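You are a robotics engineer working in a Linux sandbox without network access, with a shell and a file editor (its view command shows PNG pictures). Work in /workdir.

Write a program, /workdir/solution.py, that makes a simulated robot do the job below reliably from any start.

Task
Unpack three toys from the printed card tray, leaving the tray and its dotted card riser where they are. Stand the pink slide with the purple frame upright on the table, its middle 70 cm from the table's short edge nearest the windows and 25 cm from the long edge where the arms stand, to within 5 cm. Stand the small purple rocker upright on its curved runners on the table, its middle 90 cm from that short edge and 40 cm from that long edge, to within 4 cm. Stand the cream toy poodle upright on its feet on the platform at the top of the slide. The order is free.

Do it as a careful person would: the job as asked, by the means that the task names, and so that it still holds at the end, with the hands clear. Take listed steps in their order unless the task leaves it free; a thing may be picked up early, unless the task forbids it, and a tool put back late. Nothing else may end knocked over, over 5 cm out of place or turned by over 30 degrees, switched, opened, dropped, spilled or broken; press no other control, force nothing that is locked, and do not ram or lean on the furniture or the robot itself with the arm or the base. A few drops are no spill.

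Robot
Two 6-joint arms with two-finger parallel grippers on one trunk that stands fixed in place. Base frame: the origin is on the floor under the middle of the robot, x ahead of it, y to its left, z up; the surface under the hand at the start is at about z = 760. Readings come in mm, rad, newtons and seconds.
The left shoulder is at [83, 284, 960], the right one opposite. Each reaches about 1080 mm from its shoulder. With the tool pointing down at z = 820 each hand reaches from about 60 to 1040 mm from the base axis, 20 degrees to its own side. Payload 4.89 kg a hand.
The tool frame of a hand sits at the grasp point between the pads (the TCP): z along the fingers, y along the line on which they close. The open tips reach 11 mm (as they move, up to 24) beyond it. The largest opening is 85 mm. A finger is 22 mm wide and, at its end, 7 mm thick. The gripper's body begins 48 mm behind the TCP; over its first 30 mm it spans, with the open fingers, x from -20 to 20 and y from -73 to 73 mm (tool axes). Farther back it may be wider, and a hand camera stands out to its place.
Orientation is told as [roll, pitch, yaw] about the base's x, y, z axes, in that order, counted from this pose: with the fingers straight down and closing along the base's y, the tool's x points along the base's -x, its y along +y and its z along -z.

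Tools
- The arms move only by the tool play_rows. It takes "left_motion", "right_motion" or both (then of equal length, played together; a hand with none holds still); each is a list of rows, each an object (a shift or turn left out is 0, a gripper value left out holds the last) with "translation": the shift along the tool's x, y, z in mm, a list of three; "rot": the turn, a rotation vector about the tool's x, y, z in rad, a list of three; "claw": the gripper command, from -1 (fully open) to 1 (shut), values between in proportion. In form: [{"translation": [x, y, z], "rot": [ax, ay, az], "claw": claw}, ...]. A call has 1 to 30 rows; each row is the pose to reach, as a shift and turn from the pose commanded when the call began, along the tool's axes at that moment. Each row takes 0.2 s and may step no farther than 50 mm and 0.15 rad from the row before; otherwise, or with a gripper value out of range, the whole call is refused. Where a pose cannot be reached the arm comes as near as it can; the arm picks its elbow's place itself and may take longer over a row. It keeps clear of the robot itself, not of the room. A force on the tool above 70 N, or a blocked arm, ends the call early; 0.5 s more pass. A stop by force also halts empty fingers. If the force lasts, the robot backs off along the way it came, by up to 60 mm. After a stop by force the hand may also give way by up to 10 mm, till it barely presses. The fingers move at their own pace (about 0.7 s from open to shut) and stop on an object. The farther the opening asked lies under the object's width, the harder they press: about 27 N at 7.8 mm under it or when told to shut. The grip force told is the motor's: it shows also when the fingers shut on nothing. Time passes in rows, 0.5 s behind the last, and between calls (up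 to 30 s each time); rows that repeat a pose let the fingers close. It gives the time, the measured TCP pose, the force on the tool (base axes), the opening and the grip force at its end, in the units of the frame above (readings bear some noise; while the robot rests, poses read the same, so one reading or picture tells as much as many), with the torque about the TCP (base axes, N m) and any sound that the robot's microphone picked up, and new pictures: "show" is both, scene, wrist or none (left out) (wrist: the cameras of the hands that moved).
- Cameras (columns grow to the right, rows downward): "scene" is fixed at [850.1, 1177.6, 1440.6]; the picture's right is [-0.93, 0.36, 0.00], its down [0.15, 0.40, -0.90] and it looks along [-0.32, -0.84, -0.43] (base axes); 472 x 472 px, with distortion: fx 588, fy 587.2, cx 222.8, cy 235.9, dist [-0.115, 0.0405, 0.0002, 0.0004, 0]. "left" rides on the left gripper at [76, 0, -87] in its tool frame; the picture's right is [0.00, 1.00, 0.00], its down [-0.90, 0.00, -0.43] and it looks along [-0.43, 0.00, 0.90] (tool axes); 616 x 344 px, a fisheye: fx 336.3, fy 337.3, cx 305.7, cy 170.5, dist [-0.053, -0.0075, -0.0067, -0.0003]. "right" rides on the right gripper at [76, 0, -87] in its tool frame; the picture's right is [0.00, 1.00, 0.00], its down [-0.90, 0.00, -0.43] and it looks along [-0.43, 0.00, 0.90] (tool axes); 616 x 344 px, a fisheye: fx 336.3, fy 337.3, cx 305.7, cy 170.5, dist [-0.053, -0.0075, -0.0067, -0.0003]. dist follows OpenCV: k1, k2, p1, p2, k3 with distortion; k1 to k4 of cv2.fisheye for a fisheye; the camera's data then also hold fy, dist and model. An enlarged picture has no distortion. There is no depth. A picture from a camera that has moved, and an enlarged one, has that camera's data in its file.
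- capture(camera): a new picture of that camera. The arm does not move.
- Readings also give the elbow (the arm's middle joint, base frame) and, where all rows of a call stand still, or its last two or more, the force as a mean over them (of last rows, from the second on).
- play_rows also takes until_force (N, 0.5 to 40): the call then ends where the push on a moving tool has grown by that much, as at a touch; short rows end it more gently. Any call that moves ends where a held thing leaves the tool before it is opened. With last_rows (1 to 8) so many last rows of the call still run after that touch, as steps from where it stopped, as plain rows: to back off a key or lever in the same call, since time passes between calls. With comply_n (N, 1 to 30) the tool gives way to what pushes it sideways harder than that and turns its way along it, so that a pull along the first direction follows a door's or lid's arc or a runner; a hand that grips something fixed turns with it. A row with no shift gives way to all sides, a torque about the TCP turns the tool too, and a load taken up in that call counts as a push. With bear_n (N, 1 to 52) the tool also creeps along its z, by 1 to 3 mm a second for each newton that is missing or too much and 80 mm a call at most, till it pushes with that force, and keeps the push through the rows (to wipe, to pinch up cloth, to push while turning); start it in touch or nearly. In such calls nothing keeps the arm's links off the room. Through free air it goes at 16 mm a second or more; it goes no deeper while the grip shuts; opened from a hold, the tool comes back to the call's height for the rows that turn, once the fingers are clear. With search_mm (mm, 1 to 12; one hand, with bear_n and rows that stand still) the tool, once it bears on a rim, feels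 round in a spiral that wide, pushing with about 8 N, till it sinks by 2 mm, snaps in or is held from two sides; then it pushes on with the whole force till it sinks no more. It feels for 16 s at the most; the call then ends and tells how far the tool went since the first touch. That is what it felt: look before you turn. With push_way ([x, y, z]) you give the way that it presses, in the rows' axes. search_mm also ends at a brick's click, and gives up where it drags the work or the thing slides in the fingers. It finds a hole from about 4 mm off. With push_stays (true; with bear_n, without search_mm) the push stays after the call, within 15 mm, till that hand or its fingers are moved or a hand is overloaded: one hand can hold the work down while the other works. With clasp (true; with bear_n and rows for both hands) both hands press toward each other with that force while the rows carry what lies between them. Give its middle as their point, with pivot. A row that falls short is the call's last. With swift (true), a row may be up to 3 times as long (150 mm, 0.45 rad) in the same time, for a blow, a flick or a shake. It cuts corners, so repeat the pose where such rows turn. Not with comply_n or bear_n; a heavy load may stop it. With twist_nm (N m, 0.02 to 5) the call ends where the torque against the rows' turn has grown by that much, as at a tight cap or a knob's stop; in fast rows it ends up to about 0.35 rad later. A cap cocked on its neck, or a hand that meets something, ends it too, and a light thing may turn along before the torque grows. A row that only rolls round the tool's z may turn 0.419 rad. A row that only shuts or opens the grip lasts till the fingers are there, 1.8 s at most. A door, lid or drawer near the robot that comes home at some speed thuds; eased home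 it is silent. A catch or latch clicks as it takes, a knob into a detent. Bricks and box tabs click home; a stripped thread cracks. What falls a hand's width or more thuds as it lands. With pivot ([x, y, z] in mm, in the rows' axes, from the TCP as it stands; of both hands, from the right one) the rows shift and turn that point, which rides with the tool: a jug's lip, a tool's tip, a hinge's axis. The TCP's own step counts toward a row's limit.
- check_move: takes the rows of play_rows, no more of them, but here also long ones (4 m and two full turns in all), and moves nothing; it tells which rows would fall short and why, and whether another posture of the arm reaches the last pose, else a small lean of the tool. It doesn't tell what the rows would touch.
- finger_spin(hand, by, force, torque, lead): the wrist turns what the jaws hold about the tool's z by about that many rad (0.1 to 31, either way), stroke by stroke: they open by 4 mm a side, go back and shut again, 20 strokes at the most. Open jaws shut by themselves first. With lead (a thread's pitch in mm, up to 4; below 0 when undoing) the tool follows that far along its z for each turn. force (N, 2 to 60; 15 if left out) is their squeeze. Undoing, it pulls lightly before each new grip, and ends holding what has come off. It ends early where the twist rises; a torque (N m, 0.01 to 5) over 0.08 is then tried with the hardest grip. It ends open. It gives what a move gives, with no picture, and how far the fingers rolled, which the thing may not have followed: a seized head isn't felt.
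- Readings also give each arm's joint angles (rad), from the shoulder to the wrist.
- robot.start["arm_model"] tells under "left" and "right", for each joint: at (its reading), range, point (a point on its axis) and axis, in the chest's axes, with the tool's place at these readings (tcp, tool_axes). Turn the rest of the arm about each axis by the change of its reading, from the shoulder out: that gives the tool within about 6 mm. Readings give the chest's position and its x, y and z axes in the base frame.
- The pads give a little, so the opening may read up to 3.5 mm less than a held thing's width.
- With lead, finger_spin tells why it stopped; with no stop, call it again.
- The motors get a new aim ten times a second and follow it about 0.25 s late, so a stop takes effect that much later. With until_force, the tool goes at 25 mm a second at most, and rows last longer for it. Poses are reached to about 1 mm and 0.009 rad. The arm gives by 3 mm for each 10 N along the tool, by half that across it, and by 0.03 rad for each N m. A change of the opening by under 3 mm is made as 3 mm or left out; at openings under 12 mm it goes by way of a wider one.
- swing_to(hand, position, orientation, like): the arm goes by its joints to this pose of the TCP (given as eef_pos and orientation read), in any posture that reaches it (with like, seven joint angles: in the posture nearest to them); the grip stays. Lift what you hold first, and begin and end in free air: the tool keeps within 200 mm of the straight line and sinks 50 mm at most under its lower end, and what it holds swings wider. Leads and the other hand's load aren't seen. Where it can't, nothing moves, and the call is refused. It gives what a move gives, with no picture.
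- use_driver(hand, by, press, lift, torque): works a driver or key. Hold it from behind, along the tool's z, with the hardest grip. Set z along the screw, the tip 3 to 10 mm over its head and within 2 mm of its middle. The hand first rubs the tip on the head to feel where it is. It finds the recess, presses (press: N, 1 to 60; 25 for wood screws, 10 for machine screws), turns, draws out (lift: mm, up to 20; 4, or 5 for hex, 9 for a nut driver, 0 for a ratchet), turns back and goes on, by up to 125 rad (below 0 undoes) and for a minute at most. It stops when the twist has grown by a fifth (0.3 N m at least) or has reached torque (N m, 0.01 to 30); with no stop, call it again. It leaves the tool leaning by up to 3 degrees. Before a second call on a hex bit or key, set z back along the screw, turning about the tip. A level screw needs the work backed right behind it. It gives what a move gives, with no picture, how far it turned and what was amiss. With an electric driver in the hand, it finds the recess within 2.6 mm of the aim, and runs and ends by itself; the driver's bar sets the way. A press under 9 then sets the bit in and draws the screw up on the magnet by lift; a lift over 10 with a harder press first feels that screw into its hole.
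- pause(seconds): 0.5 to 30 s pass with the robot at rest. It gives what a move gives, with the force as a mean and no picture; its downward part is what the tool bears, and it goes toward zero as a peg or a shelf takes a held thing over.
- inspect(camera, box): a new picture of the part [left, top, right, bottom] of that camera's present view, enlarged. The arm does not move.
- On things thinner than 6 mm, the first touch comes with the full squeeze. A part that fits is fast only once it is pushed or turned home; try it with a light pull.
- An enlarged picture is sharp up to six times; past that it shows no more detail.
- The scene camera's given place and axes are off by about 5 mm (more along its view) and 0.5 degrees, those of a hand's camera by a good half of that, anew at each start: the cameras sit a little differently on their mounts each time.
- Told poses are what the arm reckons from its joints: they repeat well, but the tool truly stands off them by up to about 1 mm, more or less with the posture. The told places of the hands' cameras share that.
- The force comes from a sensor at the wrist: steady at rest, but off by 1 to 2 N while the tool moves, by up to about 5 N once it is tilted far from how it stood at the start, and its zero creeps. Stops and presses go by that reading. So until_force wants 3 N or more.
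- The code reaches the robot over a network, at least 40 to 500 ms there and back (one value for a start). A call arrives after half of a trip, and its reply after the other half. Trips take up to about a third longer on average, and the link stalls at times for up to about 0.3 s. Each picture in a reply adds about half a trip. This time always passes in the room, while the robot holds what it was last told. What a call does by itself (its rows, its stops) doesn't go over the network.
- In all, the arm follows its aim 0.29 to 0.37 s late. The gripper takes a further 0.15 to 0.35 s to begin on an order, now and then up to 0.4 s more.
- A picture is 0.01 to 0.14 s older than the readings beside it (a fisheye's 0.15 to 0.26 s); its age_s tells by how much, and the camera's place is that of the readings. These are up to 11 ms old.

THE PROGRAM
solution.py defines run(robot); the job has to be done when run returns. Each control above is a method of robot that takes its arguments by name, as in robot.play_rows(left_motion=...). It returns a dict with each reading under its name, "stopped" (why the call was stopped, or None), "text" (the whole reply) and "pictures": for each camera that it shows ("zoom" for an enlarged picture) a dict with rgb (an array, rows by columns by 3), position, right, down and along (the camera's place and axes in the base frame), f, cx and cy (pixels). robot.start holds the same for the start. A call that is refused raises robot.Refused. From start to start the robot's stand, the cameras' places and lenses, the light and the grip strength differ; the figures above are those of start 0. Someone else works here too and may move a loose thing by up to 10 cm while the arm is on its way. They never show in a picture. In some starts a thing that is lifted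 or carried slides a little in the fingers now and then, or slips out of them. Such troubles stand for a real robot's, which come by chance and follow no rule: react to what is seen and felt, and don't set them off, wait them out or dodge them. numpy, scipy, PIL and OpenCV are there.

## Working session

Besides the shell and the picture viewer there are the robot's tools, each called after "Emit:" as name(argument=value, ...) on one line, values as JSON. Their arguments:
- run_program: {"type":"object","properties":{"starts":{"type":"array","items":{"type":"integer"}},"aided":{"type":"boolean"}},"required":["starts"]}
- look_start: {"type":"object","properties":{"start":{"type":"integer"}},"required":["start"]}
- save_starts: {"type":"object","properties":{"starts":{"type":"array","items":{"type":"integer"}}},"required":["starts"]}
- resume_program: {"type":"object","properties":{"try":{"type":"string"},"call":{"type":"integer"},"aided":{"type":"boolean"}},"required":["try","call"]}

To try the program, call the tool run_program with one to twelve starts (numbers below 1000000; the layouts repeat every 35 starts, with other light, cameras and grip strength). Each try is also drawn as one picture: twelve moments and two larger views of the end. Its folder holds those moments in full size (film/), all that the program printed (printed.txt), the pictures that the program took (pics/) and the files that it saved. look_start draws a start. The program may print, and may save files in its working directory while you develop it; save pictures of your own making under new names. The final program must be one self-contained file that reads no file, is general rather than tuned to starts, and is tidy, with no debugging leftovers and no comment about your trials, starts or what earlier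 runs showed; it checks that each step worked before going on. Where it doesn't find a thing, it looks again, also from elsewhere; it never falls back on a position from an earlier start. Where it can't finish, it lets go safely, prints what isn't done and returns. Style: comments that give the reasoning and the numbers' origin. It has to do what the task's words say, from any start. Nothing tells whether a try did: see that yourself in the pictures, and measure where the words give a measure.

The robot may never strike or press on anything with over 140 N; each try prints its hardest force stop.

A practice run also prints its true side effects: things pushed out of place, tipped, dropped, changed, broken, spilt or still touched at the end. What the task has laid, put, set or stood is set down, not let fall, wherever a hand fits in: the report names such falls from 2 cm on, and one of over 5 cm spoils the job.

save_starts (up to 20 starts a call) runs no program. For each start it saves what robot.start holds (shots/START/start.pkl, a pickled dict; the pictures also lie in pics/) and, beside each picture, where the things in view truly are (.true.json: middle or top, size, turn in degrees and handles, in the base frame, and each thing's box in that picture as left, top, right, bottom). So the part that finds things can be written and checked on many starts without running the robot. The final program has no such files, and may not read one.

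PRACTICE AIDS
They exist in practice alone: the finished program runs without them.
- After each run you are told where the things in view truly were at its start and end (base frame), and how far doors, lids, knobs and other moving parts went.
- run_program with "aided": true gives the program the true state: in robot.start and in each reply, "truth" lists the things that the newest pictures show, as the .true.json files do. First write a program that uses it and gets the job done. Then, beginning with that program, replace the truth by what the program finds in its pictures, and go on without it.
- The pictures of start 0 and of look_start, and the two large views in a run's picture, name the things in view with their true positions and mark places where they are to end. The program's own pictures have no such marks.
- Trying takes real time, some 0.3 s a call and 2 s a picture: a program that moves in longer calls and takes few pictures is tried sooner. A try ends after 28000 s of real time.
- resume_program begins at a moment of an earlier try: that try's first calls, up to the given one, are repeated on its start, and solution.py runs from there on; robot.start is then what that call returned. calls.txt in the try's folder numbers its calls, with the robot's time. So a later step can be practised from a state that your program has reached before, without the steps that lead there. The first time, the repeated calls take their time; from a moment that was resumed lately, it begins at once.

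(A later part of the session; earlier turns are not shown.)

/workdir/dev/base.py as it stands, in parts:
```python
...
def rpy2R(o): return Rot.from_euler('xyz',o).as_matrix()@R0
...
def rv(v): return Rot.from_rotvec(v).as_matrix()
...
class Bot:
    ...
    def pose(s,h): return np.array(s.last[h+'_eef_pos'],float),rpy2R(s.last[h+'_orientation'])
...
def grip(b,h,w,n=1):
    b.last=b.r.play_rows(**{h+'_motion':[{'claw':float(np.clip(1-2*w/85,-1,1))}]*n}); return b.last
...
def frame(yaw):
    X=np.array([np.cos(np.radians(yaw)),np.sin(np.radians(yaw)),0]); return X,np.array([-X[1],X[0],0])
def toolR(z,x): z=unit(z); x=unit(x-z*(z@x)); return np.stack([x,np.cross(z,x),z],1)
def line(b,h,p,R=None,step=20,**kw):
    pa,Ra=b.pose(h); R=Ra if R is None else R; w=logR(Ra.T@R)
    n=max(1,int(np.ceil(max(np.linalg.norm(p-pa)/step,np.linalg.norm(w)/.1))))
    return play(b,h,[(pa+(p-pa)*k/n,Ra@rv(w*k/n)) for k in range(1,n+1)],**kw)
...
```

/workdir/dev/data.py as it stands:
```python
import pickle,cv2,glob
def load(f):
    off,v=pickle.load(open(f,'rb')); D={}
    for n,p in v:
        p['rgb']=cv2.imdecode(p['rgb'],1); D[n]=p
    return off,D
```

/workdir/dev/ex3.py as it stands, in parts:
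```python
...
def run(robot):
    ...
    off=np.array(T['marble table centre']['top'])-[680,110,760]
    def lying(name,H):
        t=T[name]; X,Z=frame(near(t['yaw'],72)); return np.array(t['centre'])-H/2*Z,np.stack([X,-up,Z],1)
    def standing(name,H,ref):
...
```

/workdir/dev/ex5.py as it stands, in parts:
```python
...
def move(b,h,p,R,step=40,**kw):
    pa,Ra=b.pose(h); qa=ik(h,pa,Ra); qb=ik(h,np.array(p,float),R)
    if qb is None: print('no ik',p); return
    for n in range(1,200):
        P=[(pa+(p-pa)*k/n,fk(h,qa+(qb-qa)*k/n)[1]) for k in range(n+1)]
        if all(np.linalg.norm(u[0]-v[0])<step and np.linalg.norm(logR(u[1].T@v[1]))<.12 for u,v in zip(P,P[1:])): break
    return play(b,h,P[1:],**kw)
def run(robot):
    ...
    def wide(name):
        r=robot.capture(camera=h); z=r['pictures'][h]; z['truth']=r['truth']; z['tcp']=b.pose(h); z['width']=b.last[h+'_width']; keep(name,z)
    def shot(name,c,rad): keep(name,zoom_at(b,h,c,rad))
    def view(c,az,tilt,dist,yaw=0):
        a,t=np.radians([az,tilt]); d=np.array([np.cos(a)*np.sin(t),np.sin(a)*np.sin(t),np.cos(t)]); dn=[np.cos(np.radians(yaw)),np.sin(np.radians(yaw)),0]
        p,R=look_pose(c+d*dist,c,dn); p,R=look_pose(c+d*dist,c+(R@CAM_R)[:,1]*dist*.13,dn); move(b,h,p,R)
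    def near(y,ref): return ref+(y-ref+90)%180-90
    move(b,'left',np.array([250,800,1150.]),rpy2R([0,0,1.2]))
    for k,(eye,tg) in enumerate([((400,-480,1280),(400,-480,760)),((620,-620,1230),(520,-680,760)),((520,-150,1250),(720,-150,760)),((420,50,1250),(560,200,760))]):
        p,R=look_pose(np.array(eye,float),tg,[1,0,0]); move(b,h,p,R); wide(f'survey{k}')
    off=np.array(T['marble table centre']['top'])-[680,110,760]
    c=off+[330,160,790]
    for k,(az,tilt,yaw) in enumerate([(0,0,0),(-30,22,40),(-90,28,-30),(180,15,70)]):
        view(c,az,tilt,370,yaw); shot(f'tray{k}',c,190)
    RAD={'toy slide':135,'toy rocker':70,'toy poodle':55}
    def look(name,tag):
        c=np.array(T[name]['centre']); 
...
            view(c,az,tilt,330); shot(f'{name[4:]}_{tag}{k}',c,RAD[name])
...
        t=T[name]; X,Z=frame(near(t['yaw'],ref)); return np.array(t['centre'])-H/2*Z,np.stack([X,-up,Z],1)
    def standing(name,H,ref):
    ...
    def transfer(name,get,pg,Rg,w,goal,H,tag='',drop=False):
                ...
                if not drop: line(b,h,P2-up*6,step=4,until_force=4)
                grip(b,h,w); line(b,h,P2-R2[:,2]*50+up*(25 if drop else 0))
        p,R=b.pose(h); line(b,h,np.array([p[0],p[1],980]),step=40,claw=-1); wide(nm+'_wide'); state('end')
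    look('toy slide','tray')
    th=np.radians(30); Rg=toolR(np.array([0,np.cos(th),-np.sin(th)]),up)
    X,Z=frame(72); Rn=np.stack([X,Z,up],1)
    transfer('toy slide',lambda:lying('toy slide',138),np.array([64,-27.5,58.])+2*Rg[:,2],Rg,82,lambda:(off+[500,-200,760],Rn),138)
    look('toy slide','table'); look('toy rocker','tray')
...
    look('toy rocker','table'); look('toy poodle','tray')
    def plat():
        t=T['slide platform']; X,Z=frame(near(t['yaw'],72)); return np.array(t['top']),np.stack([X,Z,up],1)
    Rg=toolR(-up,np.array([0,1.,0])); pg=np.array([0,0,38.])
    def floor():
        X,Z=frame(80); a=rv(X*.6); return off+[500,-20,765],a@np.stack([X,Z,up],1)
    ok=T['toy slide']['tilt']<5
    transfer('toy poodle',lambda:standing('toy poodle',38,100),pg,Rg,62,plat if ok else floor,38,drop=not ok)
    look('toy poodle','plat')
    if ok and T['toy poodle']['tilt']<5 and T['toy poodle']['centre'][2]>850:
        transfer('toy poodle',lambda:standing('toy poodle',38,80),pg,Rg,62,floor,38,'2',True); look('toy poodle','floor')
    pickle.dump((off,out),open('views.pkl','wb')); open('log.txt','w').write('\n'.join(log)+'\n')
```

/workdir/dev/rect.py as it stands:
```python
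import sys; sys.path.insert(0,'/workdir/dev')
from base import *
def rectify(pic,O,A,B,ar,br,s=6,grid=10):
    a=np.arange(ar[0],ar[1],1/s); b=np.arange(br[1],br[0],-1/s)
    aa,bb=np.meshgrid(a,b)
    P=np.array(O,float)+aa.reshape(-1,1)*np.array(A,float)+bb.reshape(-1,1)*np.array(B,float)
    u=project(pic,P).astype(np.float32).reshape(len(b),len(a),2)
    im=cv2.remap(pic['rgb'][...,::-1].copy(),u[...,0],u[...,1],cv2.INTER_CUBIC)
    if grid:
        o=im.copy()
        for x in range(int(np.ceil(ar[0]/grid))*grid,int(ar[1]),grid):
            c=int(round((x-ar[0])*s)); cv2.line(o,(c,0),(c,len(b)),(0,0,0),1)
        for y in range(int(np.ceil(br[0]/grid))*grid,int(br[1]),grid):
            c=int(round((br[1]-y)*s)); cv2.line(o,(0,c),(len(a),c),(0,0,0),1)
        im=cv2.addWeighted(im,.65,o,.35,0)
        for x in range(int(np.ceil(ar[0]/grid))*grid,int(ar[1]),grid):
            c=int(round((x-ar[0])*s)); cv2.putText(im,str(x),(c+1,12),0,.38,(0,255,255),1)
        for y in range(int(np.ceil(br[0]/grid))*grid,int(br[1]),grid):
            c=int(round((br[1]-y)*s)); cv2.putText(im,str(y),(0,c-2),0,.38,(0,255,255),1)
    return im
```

View /tmp/m1.png

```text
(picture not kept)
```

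```bash
cd /workdir
python3 - <<'E'
s=open('/workdir/dev/ex5.py').read()
a=s.index("    th=np.radians(33)"); b=s.index("    look('toy rocker','table')")
s=s[:a]+'''    X,Z=frame(10); Rl=np.stack([X,-up,Z],1)
    Rg=toolR(np.array([0,1.,0]),np.array([1.,0,0]))
    transfer('toy rocker',lambda:lying('toy rocker',45),np.array([0,13-24,13.]),Rg,40,lambda:(off+[600,-30,777.5],Rl),45)
    look('toy rocker','side')
    if abs(T['toy rocker']['tilt']-90)<4 and abs(T['toy rocker']['yaw']-10)<8:
        th=np.radians(40); Rg=toolR(np.array([0,np.cos(th),-np.sin(th)]),up)
        X,Z=frame(10); Rn=np.stack([X,Z,up],1)
        transfer('toy rocker',lambda:lying('toy rocker',45,10),np.array([0,2,33.])-21*Rg[:,2],Rg,60,lambda:(off+[650,0,760],Rn),45,'2')
'''+s[b:]
s=s.replace("def lying(name,H):\n        t=T[name]; X,Z=frame(near(t['yaw'],72))","def lying(name,H,ref=72):\n        t=T[name]; X,Z=frame(near(t['yaw'],ref))")
s=s.replace("((680,-150,1280),(680,-150,760)),((520,120,1280),(480,200,760))","((520,-150,1250),(720,-150,760)),((420,50,1250),(560,200,760))")
s=s.replace("for k,(az,tilt) in enumerate([(-70,27),(20,25)]):","for k,(az,tilt) in enumerate([(-70,27),(20,25)] if c[0]<520 and c[1]>0 else [(-85,27),(170,22)]):")
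s=s.replace("[(0,0,0),(0,28,40),(-90,28,-30),(180,15,70)]","[(0,0,0),(-30,22,40),(-90,28,-30),(180,15,70)]")
s=s.replace("return off+[520,-40,765]","return off+[500,-20,765]").replace("X,Z=frame(60); a=rv(X*.7)","X,Z=frame(80); a=rv(X*.6)")
a=s.index("    r=robot.check_move"); b=s.index("    pickle.dump")
s=s[:a]+s[b:]
open('/workdir/dev/ex5.py','w').write(s)
E
cat dev/base.py dev/ex5.py > solution.py
```

```text
(no output)
```

Emit:
run_program(starts=[2,4,5,7,11,13], aided=true)

```text
start 2: the program ran to its end; ended at 196 s after 123 calls; force stops 0; side effects: puppy tipped; picture: runs/009_start2/film.png
truly, at the start (base frame, mm): toy rocker middle [310.0, 70.0, 809.0], turned 72.0 degrees; marble table centre top [730.0, 60.0, 760.0], turned 90.0 degrees; toy slide middle [438.0, 98.0, 794.0], turned 72.0 degrees; marble table window end top [650.0, -480.0, 760.0], turned 90.0 degrees; toy poodle middle [328.0, 136.0, 811.0], turned -80.0 degrees; slide platform top [440.0, 161.0, 794.0], turned 72.0 degrees; blue dress doll left leg middle [747.0, -442.0, 784.0], turned to 37.0 degrees (shut 0.0, open 90.0); blue dress doll left arm middle [709.0, -434.0, 769.0], turned to -18.9 degrees (shut 0.0, open 170.0); blue dress doll left hair lock end middle [713.0, -430.0, 763.0], turned to -0.0 degrees (shut 0.0, open 130.0); blue dress doll head middle [673.0, -450.0, 774.0], turned to 0.9 degrees (shut 0.0, open 50.0); blue dress doll left hair lock middle [693.0, -436.0, 762.0], turned to 0.0 degrees (shut 0.0, open 80.0); blue dress doll middle [710.0, -450.0, 773.0], turned 90.0 degrees; blue dress doll right leg middle [746.0, -458.0, 785.0], turned to 39.0 degrees (shut 0.0, open 90.0); blue dress doll right arm middle [709.0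, -466.0, 769.0], turned to -18.7 degrees (shut 0.0, open 170.0); blue dress doll right hair lock middle [693.0, -470.0, 762.0], turned to -0.0 degrees (shut 0.0, open 80.0); blue dress doll right hair lock end middle [715.0, -484.0, 763.0], turned to 0.0 degrees (shut 0.0, open 130.0)
truly, at the end (base frame, mm): toy rocker middle [702.0, -50.0, 783.0], turned 11.0 degrees; marble table centre top [730.0, 60.0, 760.0], turned 90.0 degrees; toy slide middle [549.0, -249.0, 829.0], turned 70.0 degrees; marble table window end top [650.0, -480.0, 760.0], turned 90.0 degrees; toy poodle middle [526.0, -94.0, 770.0], turned -48.0 degrees; slide platform top [570.0, -192.0, 847.0], turned 70.0 degrees; dotted card riser middle [306.0, 103.0, 777.0], turned 72.0 degrees; tray front flap middle [563.0, 169.0, 771.0], turned to 14.0 degrees (shut 0.0, open 85.0); printed card tray middle [427.0, 203.0, 808.0], turned 72.0 degrees; cut plastic tie middle [468.0, 297.0, 765.0], turned 90.0 degrees; wicker basket middle [470.0, 940.0, 810.0], turned 90.0 degrees
truly, parts that move: blue dress doll left leg turns from 0 (shut) to 90 (open) degrees: 37 at the start, 37 to 37 on the way, 37 at the end; blue dress doll left arm turns from 0 (shut) to 170 (open) degrees: -18.9 at the start, -18.9 to -18.9 on the way, -18.9 at the end; blue dress doll left hair lock end turns from 0 (shut) to 130 (open) degrees: -0 at the start, -0 to -0 on the way, -0 at the end; blue dress doll head turns from 0 (shut) to 50 (open) degrees: 0.9 at the start, 0.9 to 0.9 on the way, 0.9 at the end; blue dress doll left hair lock turns from 0 (shut) to 80 (open) degrees: 0 at the start, 0 to 0 on the way, 0 at the end; blue dress doll right leg turns from 0 (shut) to 90 (open) degrees: 39 at the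 start, 39 to 39 on the way, 39 at the end; blue dress doll right arm turns from 0 (shut) to 170 (open) degrees: -18.7 at the start, -18.7 to -18.7 on the way, -18.7 at the end; blue dress doll right hair lock turns from 0 (shut) to 80 (open) degrees: -0 at the start, -0 to -0 on the way, -0 at the end
!! right hand out of reach, approached as far as the arm can: row 16 (row 16: the arm would meet the other arm; short by 3.0 mm and 0.035 rad)
no ik [568.19851911 127.50596017 979.00587467]

start 4: the program ran to its end; ended at 163 s after 100 calls; force stops 0; side effects: puppy tipped; toy slide was let fall 3 cm into its place; picture: runs/009_start4/film.png
truly, at the start (base frame, mm): toy rocker middle [310.0, 120.0, 809.0], turned 72.0 degrees; marble table centre top [730.0, 110.0, 760.0], turned 90.0 degrees; toy slide middle [438.0, 148.0, 794.0], turned 72.0 degrees; marble table window end top [650.0, -430.0, 760.0], turned 90.0 degrees; toy poodle middle [328.0, 186.0, 811.0], turned -80.0 degrees; slide platform top [440.0, 211.0, 794.0], turned 72.0 degrees; tray side flap middle [500.0, 500.0, 792.0], turned to 41.0 degrees (shut 0.0, open 85.0); tray front tab middle [623.0, 452.0, 774.0], turned to 38.0 degrees (shut 0.0, open 85.0); cut plastic tie middle [493.0, 440.0, 765.0], turned 90.0 degrees; cut plastic tie middle [473.0, 409.0, 765.0], turned 90.0 degrees; cut plastic tie middle [479.0, 374.0, 765.0], turned 90.0 degrees; cut plastic tie middle [468.0, 347.0, 765.0], turned 90.0 degrees; tray corner tab middle [364.0, 524.0, 817.0], turned to 30.0 degrees (shut 0.0, open 85.0); cut plastic tie middle [399.0, 420.0, 765.0], turned 90.0 degrees; tray front flap middle [563.0, 219.0, 771.0], turned to 14.0 degrees (shut 0.0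, open 85.0); printed card tray middle [427.0, 253.0, 808.0], turned 72.0 degrees
truly, at the end (base frame, mm): toy rocker middle [702.0, 1.0, 783.0], turned 10.0 degrees; marble table centre top [730.0, 110.0, 760.0], turned 90.0 degrees; toy slide middle [509.0, -173.0, 791.0], turned 59.0 degrees; marble table window end top [650.0, -430.0, 760.0], turned 90.0 degrees; toy poodle middle [430.0, 45.0, 773.0], turned -180.0 degrees; slide platform top [525.0, -112.0, 791.0], turned 59.0 degrees; tray front flap middle [561.0, 211.0, 771.0], turned to 14.0 degrees (shut 0.0, open 85.0); printed card tray middle [425.0, 248.0, 808.0], turned 71.0 degrees; dotted card riser middle [303.0, 152.0, 777.0], turned 71.0 degrees; cut plastic tie middle [469.0, 342.0, 765.0], turned 89.0 degrees; cut plastic tie middle [563.0, 364.0, 765.0], turned 89.0 degrees; cut plastic tie middle [480.0, 370.0, 765.0], turned 89.0 degrees; cut plastic tie middle [475.0, 404.0, 765.0], turned 89.0 degrees; tray front tab middle [627.0, 442.0, 774.0], turned to 38.0 degrees (shut 0.0, open 85.0); cut plastic tie middle [496.0, 434.0, 765.0], turned 89.0 degrees; red dress doll head middle [923.0, 270.0, 870.0], turned to 0.3 degrees (shut 0.0, open 50.0)
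truly, parts that move: tray side flap turns from 0 (shut) to 85 (open) degrees: 41 at the start, 41 to 41.2 on the way, 41.2 at the end; tray front tab turns from 0 (shut) to 85 (open) degrees: 38 at the start, 38 to 38 on the way, 38 at the end; tray corner tab turns from 0 (shut) to 85 (open) degrees: 30 at the start, 30 to 30 on the way, 30 at the end; tray front flap turns from 0 (shut) to 85 (open) degrees: 14 at the start, 14 to 14 on the way, 14 at the end; blue dress doll head turns from 0 (shut) to 50 (open) degrees: 0.9 at the start, 0.9 to 0.9 on the way, 0.9 at the end; blue dress doll left arm turns from 0 (shut) to 170 (open) degrees: -18.9 at the start, -18.9 to -18.9 on the way, -18.9 at the end; blue dress doll left leg turns from 0 (shut) to 90 (open) degrees: 37 at the start, 37 to 37 on the way, 37 at the end; blue dress doll left hair lock turns from 0 (shut) to 80 (open) degrees: 0 at the start, 0 to 0 on the way, 0 at the end
!! right hand out of reach, approached as far as the arm can: row 15 (row 15: the arm would meet the other arm; short by 4.0 mm and 0.035 rad)
no ik [568.19851911 177.50596017 979.00587467]
no ik [456.19851911 214.50596017 996.00587467]
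156.8 stopped in row 7 (right hand): the held thing left the tool; the commanded

start 5: the program ran to its end; ended at 197 s after 104 calls; force stops 0; side effects: puppy tipped; toy slide was let fall 4 cm into its place; picture: runs/009_start5/film.png
truly, at the start (base frame, mm): toy rocker middle [260.0, 120.0, 809.0], turned 72.0 degrees; marble table centre top [680.0, 110.0, 760.0], turned 90.0 degrees; toy slide middle [388.0, 148.0, 794.0], turned 72.0 degrees; marble table window end top [600.0, -430.0, 760.0], turned 90.0 degrees; toy poodle middle [278.0, 186.0, 811.0], turned -80.0 degrees; slide platform top [390.0, 211.0, 794.0], turned 72.0 degrees; tray side flap middle [450.0, 500.0, 792.0], turned to 41.0 degrees (shut 0.0, open 85.0); cut plastic tie middle [511.0, 371.0, 765.0], turned 90.0 degrees; tray front tab middle [573.0, 452.0, 774.0], turned to 38.0 degrees (shut 0.0, open 85.0); cut plastic tie middle [429.0, 374.0, 765.0], turned 90.0 degrees; cut plastic tie middle [423.0, 409.0, 765.0], turned 90.0 degrees; cut plastic tie middle [443.0, 440.0, 765.0], turned 90.0 degrees; cut plastic tie middle [418.0, 347.0, 765.0], turned 90.0 degrees; tray corner tab middle [314.0, 524.0, 817.0], turned to 30.0 degrees (shut 0.0, open 85.0); tray front flap middle [513.0, 219.0, 771.0], turned to 14.0 degrees (shut 0.0, open 85.0); cut plastic tie middle [349.0, 420.0, 765.0], turned 90.0 degrees
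truly, at the end (base frame, mm): toy rocker middle [652.0, 2.0, 783.0], turned 10.0 degrees; marble table centre top [680.0, 110.0, 760.0], turned 90.0 degrees; toy slide middle [436.0, -176.0, 791.0], turned 65.0 degrees; marble table window end top [600.0, -430.0, 760.0], turned 90.0 degrees; toy poodle middle [476.0, 2.0, 770.0], turned -87.0 degrees; slide platform top [445.0, -114.0, 791.0], turned 65.0 degrees; tray front flap middle [513.0, 219.0, 771.0], turned to 14.0 degrees (shut 0.0, open 85.0); red dress doll head middle [873.0, 270.0, 870.0], turned to 0.3 degrees (shut 0.0, open 50.0); red dress doll right arm middle [895.0, 257.0, 876.0], turned to 45.5 degrees (shut 0.0, open 170.0); red dress doll middle [889.0, 258.0, 858.0], turned 84.0 degrees; toy swing middle [901.0, 250.0, 865.0], turned 100.0 degrees; printed card tray middle [377.0, 253.0, 808.0], turned 72.0 degrees; red dress doll right leg middle [921.0, 241.0, 858.0], turned to 66.0 degrees (shut 0.0, open 90.0); swing seat middle [910.0, 244.0, 829.0], turned to 5.1 degrees (shut 0.0, open 45.0); red dress doll left leg middle [918.0, 238.0, 837.0], turned to 25.0 degrees (shut 0.0, open 90.0); red dress doll left arm middle [896.0, 274.0, 849.0], turned to 44.2 degrees (shut 0.0, open 170.0)
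truly, parts that move: tray side flap turns from 0 (shut) to 85 (open) degrees: 41 at the start, 41 to 41.1 on the way, 41.1 at the end; tray front tab turns from 0 (shut) to 85 (open) degrees: 38 at the start, 38 to 38 on the way, 38 at the end; tray corner tab turns from 0 (shut) to 85 (open) degrees: 30 at the start, 30 to 30 on the way, 30 at the end; tray front flap turns from 0 (shut) to 85 (open) degrees: 14 at the start, 14 to 14 on the way, 14 at the end; blue dress doll left arm turns from 0 (shut) to 170 (open) degrees: -18.9 at the start, -18.9 to -18.9 on the way, -18.9 at the end; blue dress doll head turns from 0 (shut) to 50 (open) degrees: 0.9 at the start, 0.9 to 0.9 on the way, 0.9 at the end; blue dress doll left hair lock turns from 0 (shut) to 80 (open) degrees: 0 at the start, 0 to 0 on the way, 0 at the end; blue dress doll left hair lock end turns from 0 (shut) to 130 (open) degrees: -0 at the start, -0 to -0 on the way, -0 at the end
!! right hand out of reach, approached as far as the arm can: row 14 (row 14: the arm would meet the other arm; short by 9.0 mm and 0.087 rad)
no ik [518.19851911 177.50596017 979.00587467]

start 7: the program ran to its end; ended at 209 s after 123 calls; force stops 0; side effects: puppy tipped; picture: runs/009_start7/film.png
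truly, at the start (base frame, mm): toy rocker middle [310.0, 70.0, 809.0], turned 72.0 degrees; marble table centre top [730.0, 60.0, 760.0], turned 90.0 degrees; toy slide middle [438.0, 98.0, 794.0], turned 72.0 degrees; marble table window end top [650.0, -480.0, 760.0], turned 90.0 degrees; toy poodle middle [328.0, 136.0, 811.0], turned -80.0 degrees; slide platform top [440.0, 161.0, 794.0], turned 72.0 degrees; cut plastic tie middle [561.0, 321.0, 765.0], turned 90.0 degrees; tray front tab middle [623.0, 402.0, 774.0], turned to 38.0 degrees (shut 0.0, open 85.0); tray front flap middle [563.0, 169.0, 771.0], turned to 14.0 degrees (shut 0.0, open 85.0); cut plastic tie middle [479.0, 324.0, 765.0], turned 90.0 degrees; tray side flap middle [500.0, 450.0, 792.0], turned to 41.0 degrees (shut 0.0, open 85.0); cut plastic tie middle [493.0, 390.0, 765.0], turned 90.0 degrees; cut plastic tie middle [468.0, 297.0, 765.0], turned 90.0 degrees; cut plastic tie middle [473.0, 359.0, 765.0], turned 90.0 degrees; big doll head middle [796.0, 322.0, 775.0], turned to -0.0 degrees (shut 0.0, open 50.0); cut plastic tie middle [399.0, 370.0, 765.0], turned 90.0 degrees
truly, at the end (base frame, mm): toy rocker middle [703.0, -49.0, 783.0], turned 10.0 degrees; marble table centre top [730.0, 60.0, 760.0], turned 90.0 degrees; toy slide middle [551.0, -253.0, 829.0], turned 73.0 degrees; marble table window end top [650.0, -480.0, 760.0], turned 90.0 degrees; toy poodle middle [518.0, -73.0, 770.0], turned -64.0 degrees; slide platform top [568.0, -195.0, 847.0], turned 73.0 degrees; dotted card riser middle [306.0, 103.0, 777.0], turned 72.0 degrees; tray front flap middle [563.0, 169.0, 771.0], turned to 14.0 degrees (shut 0.0, open 85.0); printed card tray middle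 [427.0, 203.0, 808.0], turned 72.0 degrees; cut plastic tie middle [468.0, 297.0, 765.0], turned 90.0 degrees; wicker basket middle [470.0, 940.0, 810.0], turned 90.0 degrees; cut plastic tie middle [479.0, 324.0, 765.0], turned 90.0 degrees
truly, parts that move: tray front tab turns from 0 (shut) to 85 (open) degrees: 38 at the start, 38 to 38 on the way, 38 at the end; tray front flap turns from 0 (shut) to 85 (open) degrees: 14 at the start, 14 to 14 on the way, 14 at the end; tray side flap turns from 0 (shut) to 85 (open) degrees: 41 at the start, 41 to 41 on the way, 41 at the end; big doll head turns from 0 (shut) to 50 (open) degrees: -0 at the start, -0 to -0 on the way, -0 at the end; blue dress doll head turns from 0 (shut) to 50 (open) degrees: 0.9 at the start, 0.9 to 0.9 on the way, 0.9 at the end; blue dress doll left hair lock turns from 0 (shut) to 80 (open) degrees: 0 at the start, 0 to 0 on the way, 0 at the end; blue dress doll left arm turns from 0 (shut) to 170 (open) degrees: -18.9 at the start, -18.9 to -18.9 on the way, -18.9 at the end; blue dress doll left hair lock end turns from 0 (shut) to 130 (open) degrees: -0 at the start, -0 to -0 on the way, -0 at the end
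no ik [568.19851911 127.50596017 979.00587467]

start 11: the program ran to its end; ended at 201 s after 124 calls; force stops 0; side effects: puppy tipped; picture: runs/009_start11/film.png
truly, at the start (base frame, mm): toy rocker middle [260.0, 70.0, 809.0], turned 72.0 degrees; marble table centre top [680.0, 60.0, 760.0], turned 90.0 degrees; toy slide middle [388.0, 98.0, 794.0], turned 72.0 degrees; marble table window end top [600.0, -480.0, 760.0], turned 90.0 degrees; toy poodle middle [278.0, 136.0, 811.0], turned -80.0 degrees; slide platform top [390.0, 161.0, 794.0], turned 72.0 degrees; tray front tab middle [573.0, 402.0, 774.0], turned to 38.0 degrees (shut 0.0, open 85.0); big doll head middle [746.0, 322.0, 775.0], turned to -0.0 degrees (shut 0.0, open 50.0); big doll left arm middle [814.0, 370.0, 773.0], turned to -2.0 degrees (shut 0.0, open 170.0); red dress doll head middle [873.0, 220.0, 870.0], turned to 0.3 degrees (shut 0.0, open 50.0); big doll middle [817.0, 343.0, 775.0], turned 103.0 degrees; big doll right arm middle [827.0, 317.0, 772.0], turned to -4.0 degrees (shut 0.0, open 170.0); red dress doll right arm middle [895.0, 207.0, 876.0], turned to 45.5 degrees (shut 0.0, open 170.0); tray side flap middle [450.0, 450.0, 792.0], turned to 41.0 degrees (shut 0.0, open 85.0); cut plastic tie middle [511.0, 321.0, 765.0], turned 90.0 degrees; red dress doll left arm middle [896.0, 224.0, 849.0], turned to 44.2 degrees (shut 0.0, open 170.0)
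truly, at the end (base frame, mm): toy rocker middle [651.0, -49.0, 783.0], turned 10.0 degrees; marble table centre top [680.0, 60.0, 760.0], turned 90.0 degrees; toy slide middle [499.0, -250.0, 829.0], turned 72.0 degrees; marble table window end top [600.0, -480.0, 760.0], turned 90.0 degrees; toy poodle middle [471.0, -93.0, 770.0], turned -59.0 degrees; slide platform top [518.0, -193.0, 847.0], turned 72.0 degrees; dotted card riser middle [256.0, 103.0, 777.0], turned 72.0 degrees; tray front flap middle [513.0, 169.0, 771.0], turned to 14.0 degrees (shut 0.0, open 85.0); printed card tray middle [377.0, 203.0, 808.0], turned 72.0 degrees; wicker basket middle [420.0, 940.0, 810.0], turned 90.0 degrees; cut plastic tie middle [418.0, 297.0, 765.0], turned 90.0 degrees
truly, parts that move: tray front tab turns from 0 (shut) to 85 (open) degrees: 38 at the start, 38 to 38 on the way, 38 at the end; big doll head turns from 0 (shut) to 50 (open) degrees: -0 at the start, -0 to -0 on the way, -0 at the end; big doll left arm turns from 0 (shut) to 170 (open) degrees: -2 at the start, -2 to -2 on the way, -2 at the end; red dress doll head turns from 0 (shut) to 50 (open) degrees: 0.3 at the start, 0.3 to 0.3 on the way, 0.3 at the end; big doll right arm turns from 0 (shut) to 170 (open) degrees: -4 at the start, -4 to -4 on the way, -4 at the end; red dress doll right arm turns from 0 (shut) to 170 (open) degrees: 45.5 at the start, 45.5 to 45.5 on the way, 45.5 at the end; tray side flap turns from 0 (shut) to 85 (open) degrees: 41 at the start, 41 to 41.1 on the way, 41.1 at the end; red dress doll left arm turns from 0 (shut) to 170 (open) degrees: 44.2 at the start, 44.2 to 44.2 on the way, 44.2 at the end
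!! right hand out of reach, approached as far as the arm can: row 15 (row 15: the arm would meet the other arm; short by 5.0 mm and 0.052 rad)

start 13: the program ran to its end; ended at 192 s after 122 calls; force stops 0; side effects: puppy tipped; picture: runs/009_start13/film.png
truly, at the start (base frame, mm): toy rocker middle [360.0, 120.0, 809.0], turned 72.0 degrees; marble table centre top [780.0, 110.0, 760.0], turned 90.0 degrees; toy slide middle [488.0, 148.0, 794.0], turned 72.0 degrees; marble table window end top [700.0, -430.0, 760.0], turned 90.0 degrees; toy poodle middle [378.0, 186.0, 811.0], turned -80.0 degrees; slide platform top [490.0, 211.0, 794.0], turned 72.0 degrees; tray side flap middle [550.0, 500.0, 792.0], turned to 41.0 degrees (shut 0.0, open 85.0); cut plastic tie middle [529.0, 374.0, 765.0], turned 90.0 degrees; cut plastic tie middle [523.0, 409.0, 765.0], turned 90.0 degrees; cut plastic tie middle [518.0, 347.0, 765.0], turned 90.0 degrees; tray corner tab middle [414.0, 524.0, 817.0], turned to 30.0 degrees (shut 0.0, open 85.0); cut plastic tie middle [543.0, 440.0, 765.0], turned 90.0 degrees; cut plastic tie middle [449.0, 420.0, 765.0], turned 90.0 degrees; printed card tray middle [477.0, 253.0, 808.0], turned 72.0 degrees; tray front tab middle [673.0, 452.0, 774.0], turned to 38.0 degrees (shut 0.0, open 85.0); tray front flap middle [613.0, 219.0, 771.0], turned to 14.0 degrees (shut 0.0, open 85.0)
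truly, at the end (base frame, mm): toy rocker middle [752.0, -1.0, 783.0], turned 10.0 degrees; marble table centre top [780.0, 110.0, 760.0], turned 90.0 degrees; toy slide middle [600.0, -201.0, 829.0], turned 72.0 degrees; marble table window end top [700.0, -430.0, 760.0], turned 90.0 degrees; toy poodle middle [569.0, -29.0, 770.0], turned -60.0 degrees; slide platform top [619.0, -144.0, 847.0], turned 72.0 degrees; dotted card riser middle [356.0, 153.0, 777.0], turned 72.0 degrees; tray front flap middle [613.0, 219.0, 771.0], turned to 14.0 degrees (shut 0.0, open 85.0); printed card tray middle [477.0, 253.0, 808.0], turned 72.0 degrees; cut plastic tie middle [518.0, 347.0, 765.0], turned 90.0 degrees; cut plastic tie middle [529.0, 374.0, 765.0], turned 90.0 degrees
truly, parts that move: tray side flap turns from 0 (shut) to 85 (open) degrees: 41 at the start, 41 to 41.2 on the way, 41.2 at the end; tray corner tab turns from 0 (shut) to 85 (open) degrees: 30 at the start, 30 to 30 on the way, 30 at the end; tray front tab turns from 0 (shut) to 85 (open) degrees: 38 at the start, 38 to 38 on the way, 38 at the end; tray front flap turns from 0 (shut) to 85 (open) degrees: 14 at the start, 14 to 14 on the way, 14 at the end; blue dress doll head turns from 0 (shut) to 50 (open) degrees: 0.9 at the start, 0.9 to 0.9 on the way, 0.9 at the end; blue dress doll right hair lock end turns from 0 (shut) to 130 (open) degrees: 0 at the start, 0 to 0 on the way, 0 at the end; blue dress doll right hair lock turns from 0 (shut) to 80 (open) degrees: -0 at the start, -0 to -0 on the way, -0 at the end; blue dress doll right leg turns from 0 (shut) to 90 (open) degrees: 39 at the start, 39 to 39 on the way, 39 at the end
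no ik [618.19851911 177.50596017 979.00587467]
no ik [508.19851911 216.50596017 996.00587467]
```

```bash
cd /workdir; for s in 2 4 5 7 11 13; do echo == $s; grep -E "MOVED|over|lift" runs/009_start$s/log.txt | sed 's/\.0//g; s/inhand//; s/  */ /g' | paste - - ; done
```

```text
== 2
slide lift t=43.1 [440, 98, 883] 71 90 [-0. 1. 2.] w 63.9	slide over t=49 [549, -248, 852] 70 1 [-1. 1. 2.] w 63.9
rocker lift t=78.9 [310, 70, 900] 72 91 [-0. 0. -1.] w 25.2	rocker over t=91.6 [644, -58, 800] 10 91 [-1. 0. 2.] w 25.7
rocker2 lift t=120.6 [646, -58, 868] 9 89 [-1. 1. 0.] w 42.3	rocker2 over t=126.1 [701, -49, 805] 11 2 [-1. 1. 1.] w 42.3
poodle lift t=155.3 [327, 137, 936] -80 0 [0. 1. 0.] w 46.1	poodle over t=160.1 [571, -190, 892] -112 4 [-1. 1. -1.] w 46.1
poodle2 lift t=182.2 [572, -191, 954] -112 0 [-1. 1. 1.] w 46.1	poodle2 over t=187 [561, -72, 806] -101 34 [-0. 0. 0.] w 46.1
== 4
slide lift t=43.2 [438, 148, 883] 72 90 [-0. -0. 1.] w 65.2	slide over t=49.3 [532, -189, 824] 68 57 [-21. 3. 36.] w 66.4
rocker lift t=79.1 [306, 119, 898] 71 91 [ 0. 0. -0.] w 25.2	rocker over t=91.8 [645, -8, 802] 10 92 [-1. -0. 1.] w 25.6
rocker2 lift t=121.5 [646, -8, 867] 8 89 [-0. 1. -0.] w 42.4	rocker2 over t=127.2 [701, 0, 806] 10 1 [-0. 1. 1.] w 42.4
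poodle lift t=154.6 [326, 185, 901] -81 0 [-0. 0. 0.] w 46	poodle over t=156.8 [430, 45, 773] -180 96 [ 8. 16. 149.] w 22.8
== 5
slide lift t=50.3 [413, 140, 868] 73 131 [-14. 0. 27.] w 65.5	slide over t=57.2 [485, -194, 833] 70 39 [-12. 1. 26.] w 65.5
rocker lift t=91.3 [260, 120, 898] 72 91 [ 0. -0. 0.] w 25.2	rocker over t=105 [596, -7, 803] 10 91 [ 0. -1. -0.] w 25.2
rocker2 lift t=138.5 [597, -7, 868] 9 90 [-1. 1. -0.] w 42.5	rocker2 over t=144.9 [651, 0, 807] 10 1 [-0. 1. 0.] w 42.5
poodle lift t=179.6 [278, 188, 901] -82 2 [-0. 1. -0.] w 46.1	poodle over t=185.4 [511, -21, 806] -103 34 [-0. 1. -0.] w 46.1
== 7
slide lift t=46.1 [436, 97, 882] 72 90 [ 1. -2. 0.] w 66	slide over t=52.9 [552, -253, 849] 74 1 [-6. -2. -0.] w 63.6
rocker lift t=84.3 [310, 69, 899] 72 91 [-1. 1. 0.] w 25.6	rocker over t=97.2 [645, -59, 802] 10 92 [-1. 1. 0.] w 25.6
rocker2 lift t=127.5 [646, -59, 867] 9 89 [0. 1. 0.] w 42.4	rocker2 over t=133.6 [702, -50, 808] 10 1 [ 0. 1. -1.] w 42.4
poodle lift t=165.5 [327, 136, 936] -79 3 [ 1. -1. -0.] w 46	poodle over t=170.6 [567, -194, 892] -106 3 [ 1. 0. -1.] w 46
poodle2 lift t=194.1 [567, -197, 955] -106 0 [-0. -0. -0.] w 46	poodle2 over t=199.2 [562, -72, 806] -101 34 [-0. -0. -1.] w 46
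== 11
slide lift t=45.4 [388, 97, 884] 72 90 [ 0. -1. -0.] w 65.2	slide over t=51.4 [499, -250, 854] 72 0 [-0. -1. 1.] w 65.2
rocker lift t=81.7 [260, 70, 900] 72 91 [ 1. -0. -1.] w 25.2	rocker over t=94.4 [597, -57, 803] 10 91 [ 1. -0. -1.] w 25.2
rocker2 lift t=123.6 [597, -58, 868] 9 89 [-0. 1. -1.] w 42.8	rocker2 over t=129.3 [650, -50, 807] 10 1 [-0. 0. -0.] w 42.8
poodle lift t=159.5 [277, 136, 935] -80 0 [ 1. -0. 1.] w 46	poodle over t=164.3 [518, -193, 890] -108 0 [-0. -0. 1.] w 46
poodle2 lift t=186.8 [518, -193, 955] -108 0 [-0. 0. 0.] w 46	poodle2 over t=191.7 [510, -73, 806] -100 34 [ 1. 0. -0.] w 46
== 13
slide lift t=42 [488, 148, 884] 72 90 [ 0. -0. -0.] w 65.3	slide over t=48 [600, -200, 854] 72 1 [ 0. -0. -1.] w 65.3
rocker lift t=77.1 [360, 120, 899] 72 91 [ 0. -0. -1.] w 25.2	rocker over t=89.7 [696, -7, 802] 10 91 [-0. -0. 0.] w 25.2
rocker2 lift t=118.4 [697, -9, 867] 8 89 [-1. 1. 0.] w 42.5	rocker2 over t=123.9 [752, 0, 805] 10 2 [-2. 1. 1.] w 42.5
poodle lift t=151.3 [377, 188, 937] -80 0 [ 1. 1. -0.] w 46.1	poodle over t=156 [619, -143, 892] -108 1 [ 0. 1. -1.] w 46.1
poodle2 lift t=177.8 [619, -143, 955] -108 0 [-0. 0. 0.] w 46.1	poodle2 over t=182.6 [611, -21, 806] -100 34 [-0. 0. -0.] w 46.1
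```

```bash
cd /workdir
cat > dev/ex6.py <<'E'
def run(robot):
    b=Bot(robot); h='right'; T={}; log=[]
    def truth():
        r=robot.capture(camera='right')
        for t in r['truth']: T[t['name']]=t
    def near(y,ref): return ref+(y-ref+90)%180-90
    def lying():
        truth(); t=T['toy slide']; X,Z=frame(near(t['yaw'],72)); return np.array(t['centre'])-69*Z,np.stack([X,-up,Z],1)
    move(b,'left',np.array([250,800,1150.]),rpy2R([0,0,1.2]))
    move(b,h,np.array([420,120,1000.]),rpy2R([0,0,0])); O,Ro=lying()
    Rg=toolR(np.array([0,1.,0]),up); W=[]
    move(b,h,O+Ro@[64,-80,20],Ro@Rg)
    for Z in range(14,132,3):
        line(b,h,O+Ro@[64,-25.5-19.5,Z],hold=0); grip(b,h,0); W.append((Z,b.last['right_width'])); grip(b,h,82)
    log.append(str(W))
    line(b,h,O+Ro@[64,-120,100]); O,Ro=lying()
    for Z,X in ((106,64+15+4),(36,64+17+4)):
        line(b,h,O+Ro@[X,-80,Z],claw=1-2*25/85); line(b,h,O+Ro@[X,-80,Z]); line(b,h,O+Ro@[X,-15-24,Z],step=5,until_force=4)
        log.append(f"hole {Z}: tip Y {(Ro.T@(b.pose(h)[0]-O))[1]+24:.1f} {b.last['stopped']}")
        if not b.last['stopped']: grip(b,h,0); log.append(f"width {b.last['right_width']}"); grip(b,h,25)
        line(b,h,O+Ro@[X,-80,Z])
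    print('\n'.join(log))
E
sed -n '1,/^def run/p' dev/ex5.py | head -n -1 >> dev/base.py; cat dev/base.py dev/ex6.py > solution.py
python3 - <<'E'
import sys; sys.path.insert(0,'/workdir/dev')
from rect import *
v=dict(pickle.load(open('runs/004_start0/views.pkl','rb')))
X=np.array([np.cos(np.radians(62)),np.sin(np.radians(62)),0]);Y=np.array([-X[1],X[0],0]); O=np.array([489,-187,760.]); up=np.array([0,0,1.])
a=rectify(v['s72_40'],O-24*Y,X,up,(20,110),(-5,145),4); b=rectify(v['s72_40'],O+24*Y,X,up,(20,110),(-5,145),4)
c=rectify(v['s0_90'],O+87*up,Y,X,(-45,45),(-35,115),4); d=rectify(v['s72_40'],O+87*X,Y,up,(-45,45),(-5,145),4)
cv2.imwrite('/tmp/m1.png',np.hstack([a,b,c,d]))
E
```

```text
(no output)
```

Emit:
run_program(starts=[13], aided=true)

```text
start 13: the program ran to its end; ended at 268 s after 134 calls; force stops 0; side effects: none; picture: runs/010_start13/film.png
truly, at the start (base frame, mm): toy rocker middle [360.0, 120.0, 809.0], turned 72.0 degrees; marble table centre top [780.0, 110.0, 760.0], turned 90.0 degrees; toy slide middle [488.0, 148.0, 794.0], turned 72.0 degrees; marble table window end top [700.0, -430.0, 760.0], turned 90.0 degrees; toy poodle middle [378.0, 186.0, 811.0], turned -80.0 degrees; slide platform top [490.0, 211.0, 794.0], turned 72.0 degrees; tray side flap middle [550.0, 500.0, 792.0], turned to 41.0 degrees (shut 0.0, open 85.0); cut plastic tie middle [529.0, 374.0, 765.0], turned 90.0 degrees; cut plastic tie middle [523.0, 409.0, 765.0], turned 90.0 degrees; cut plastic tie middle [518.0, 347.0, 765.0], turned 90.0 degrees; tray corner tab middle [414.0, 524.0, 817.0], turned to 30.0 degrees (shut 0.0, open 85.0); cut plastic tie middle [543.0, 440.0, 765.0], turned 90.0 degrees; cut plastic tie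 middle [449.0, 420.0, 765.0], turned 90.0 degrees; printed card tray middle [477.0, 253.0, 808.0], turned 72.0 degrees; tray front tab middle [673.0, 452.0, 774.0], turned to 38.0 degrees (shut 0.0, open 85.0); tray front flap middle [613.0, 219.0, 771.0], turned to 14.0 degrees (shut 0.0, open 85.0)
truly, at the end (base frame, mm): toy rocker middle [360.0, 116.0, 809.0], turned 69.0 degrees; marble table centre top [780.0, 110.0, 760.0], turned 90.0 degrees; toy slide middle [428.0, 189.0, 794.0], turned 94.0 degrees; marble table window end top [700.0, -430.0, 760.0], turned 90.0 degrees; toy poodle middle [375.0, 180.0, 811.0], turned -88.0 degrees; slide platform top [406.0, 248.0, 794.0], turned 94.0 degrees; printed card tray middle [475.0, 254.0, 808.0], turned 72.0 degrees; cut plastic tie middle [516.0, 348.0, 765.0], turned 90.0 degrees; cut plastic tie middle [527.0, 376.0, 765.0], turned 90.0 degrees; cut plastic tie middle [448.0, 421.0, 765.0], turned 90.0 degrees; cut plastic tie middle [521.0, 409.0, 765.0], turned 89.0 degrees; dotted card riser middle [344.0, 149.0, 777.0], turned 72.0 degrees; tray front flap middle [612.0, 220.0, 771.0], turned to 14.0 degrees (shut 0.0, open 85.0); cut plastic tie middle [609.0, 372.0, 765.0], turned 91.0 degrees; cut plastic tie middle [541.0, 439.0, 765.0], turned 89.0 degrees; tray side flap middle [549.0, 502.0, 791.0], turned to 43.0 degrees (shut 0.0, open 85.0)
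truly, parts that move: tray side flap turns from 0 (shut) to 85 (open) degrees: 41 at the start, 41 to 43 on the way, 43 at the end; tray corner tab turns from 0 (shut) to 85 (open) degrees: 30 at the start, 30 to 30 on the way, 30 at the end; tray front tab turns from 0 (shut) to 85 (open) degrees: 38 at the start, 38 to 38 on the way, 38 at the end; tray front flap turns from 0 (shut) to 85 (open) degrees: 14 at the start, 14 to 14 on the way, 14 at the end
[(14, 0.0), (17, 0.0), (20, 29.3), (23, 20.4), (26, 24.7), (29, 22.8), (32, 21.1), (35, 0.0), (38, 33.6), (41, 24.0), (44, 23.3), (47, 20.9), (50, 0.0), (53, 33.1), (56, 0.0), (59, 30.0), (62, 18.0), (65, 0.0), (68, 29.5), (71, 0.0), (74, 29.5), (77, 0.0), (80, 21.1), (83, 23.3), (86, 20.4), (89, 22.1), (92, 22.8), (95, 24.0), (98, 24.0), (101, 24.5), (104, 22.8), (107, 23.3), (110, 0.0), (113, 52.1), (116, 37.2), (119, 23.5), (122, 23.5), (125, 24.0), (128, 24.0), (131, 24.0)]
hole 106: tip Y -32.7 stopped in row 7 (right hand): the force on the tool changed by as much as was asked; the commanded pose now lies on the row's line, as far along as the tool got
hole 36: tip Y -32.9 stopped in row 7 (right hand): the force on the tool changed by as much as was asked; the commanded pose now lies on the row's line, as far along as the tool got
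```

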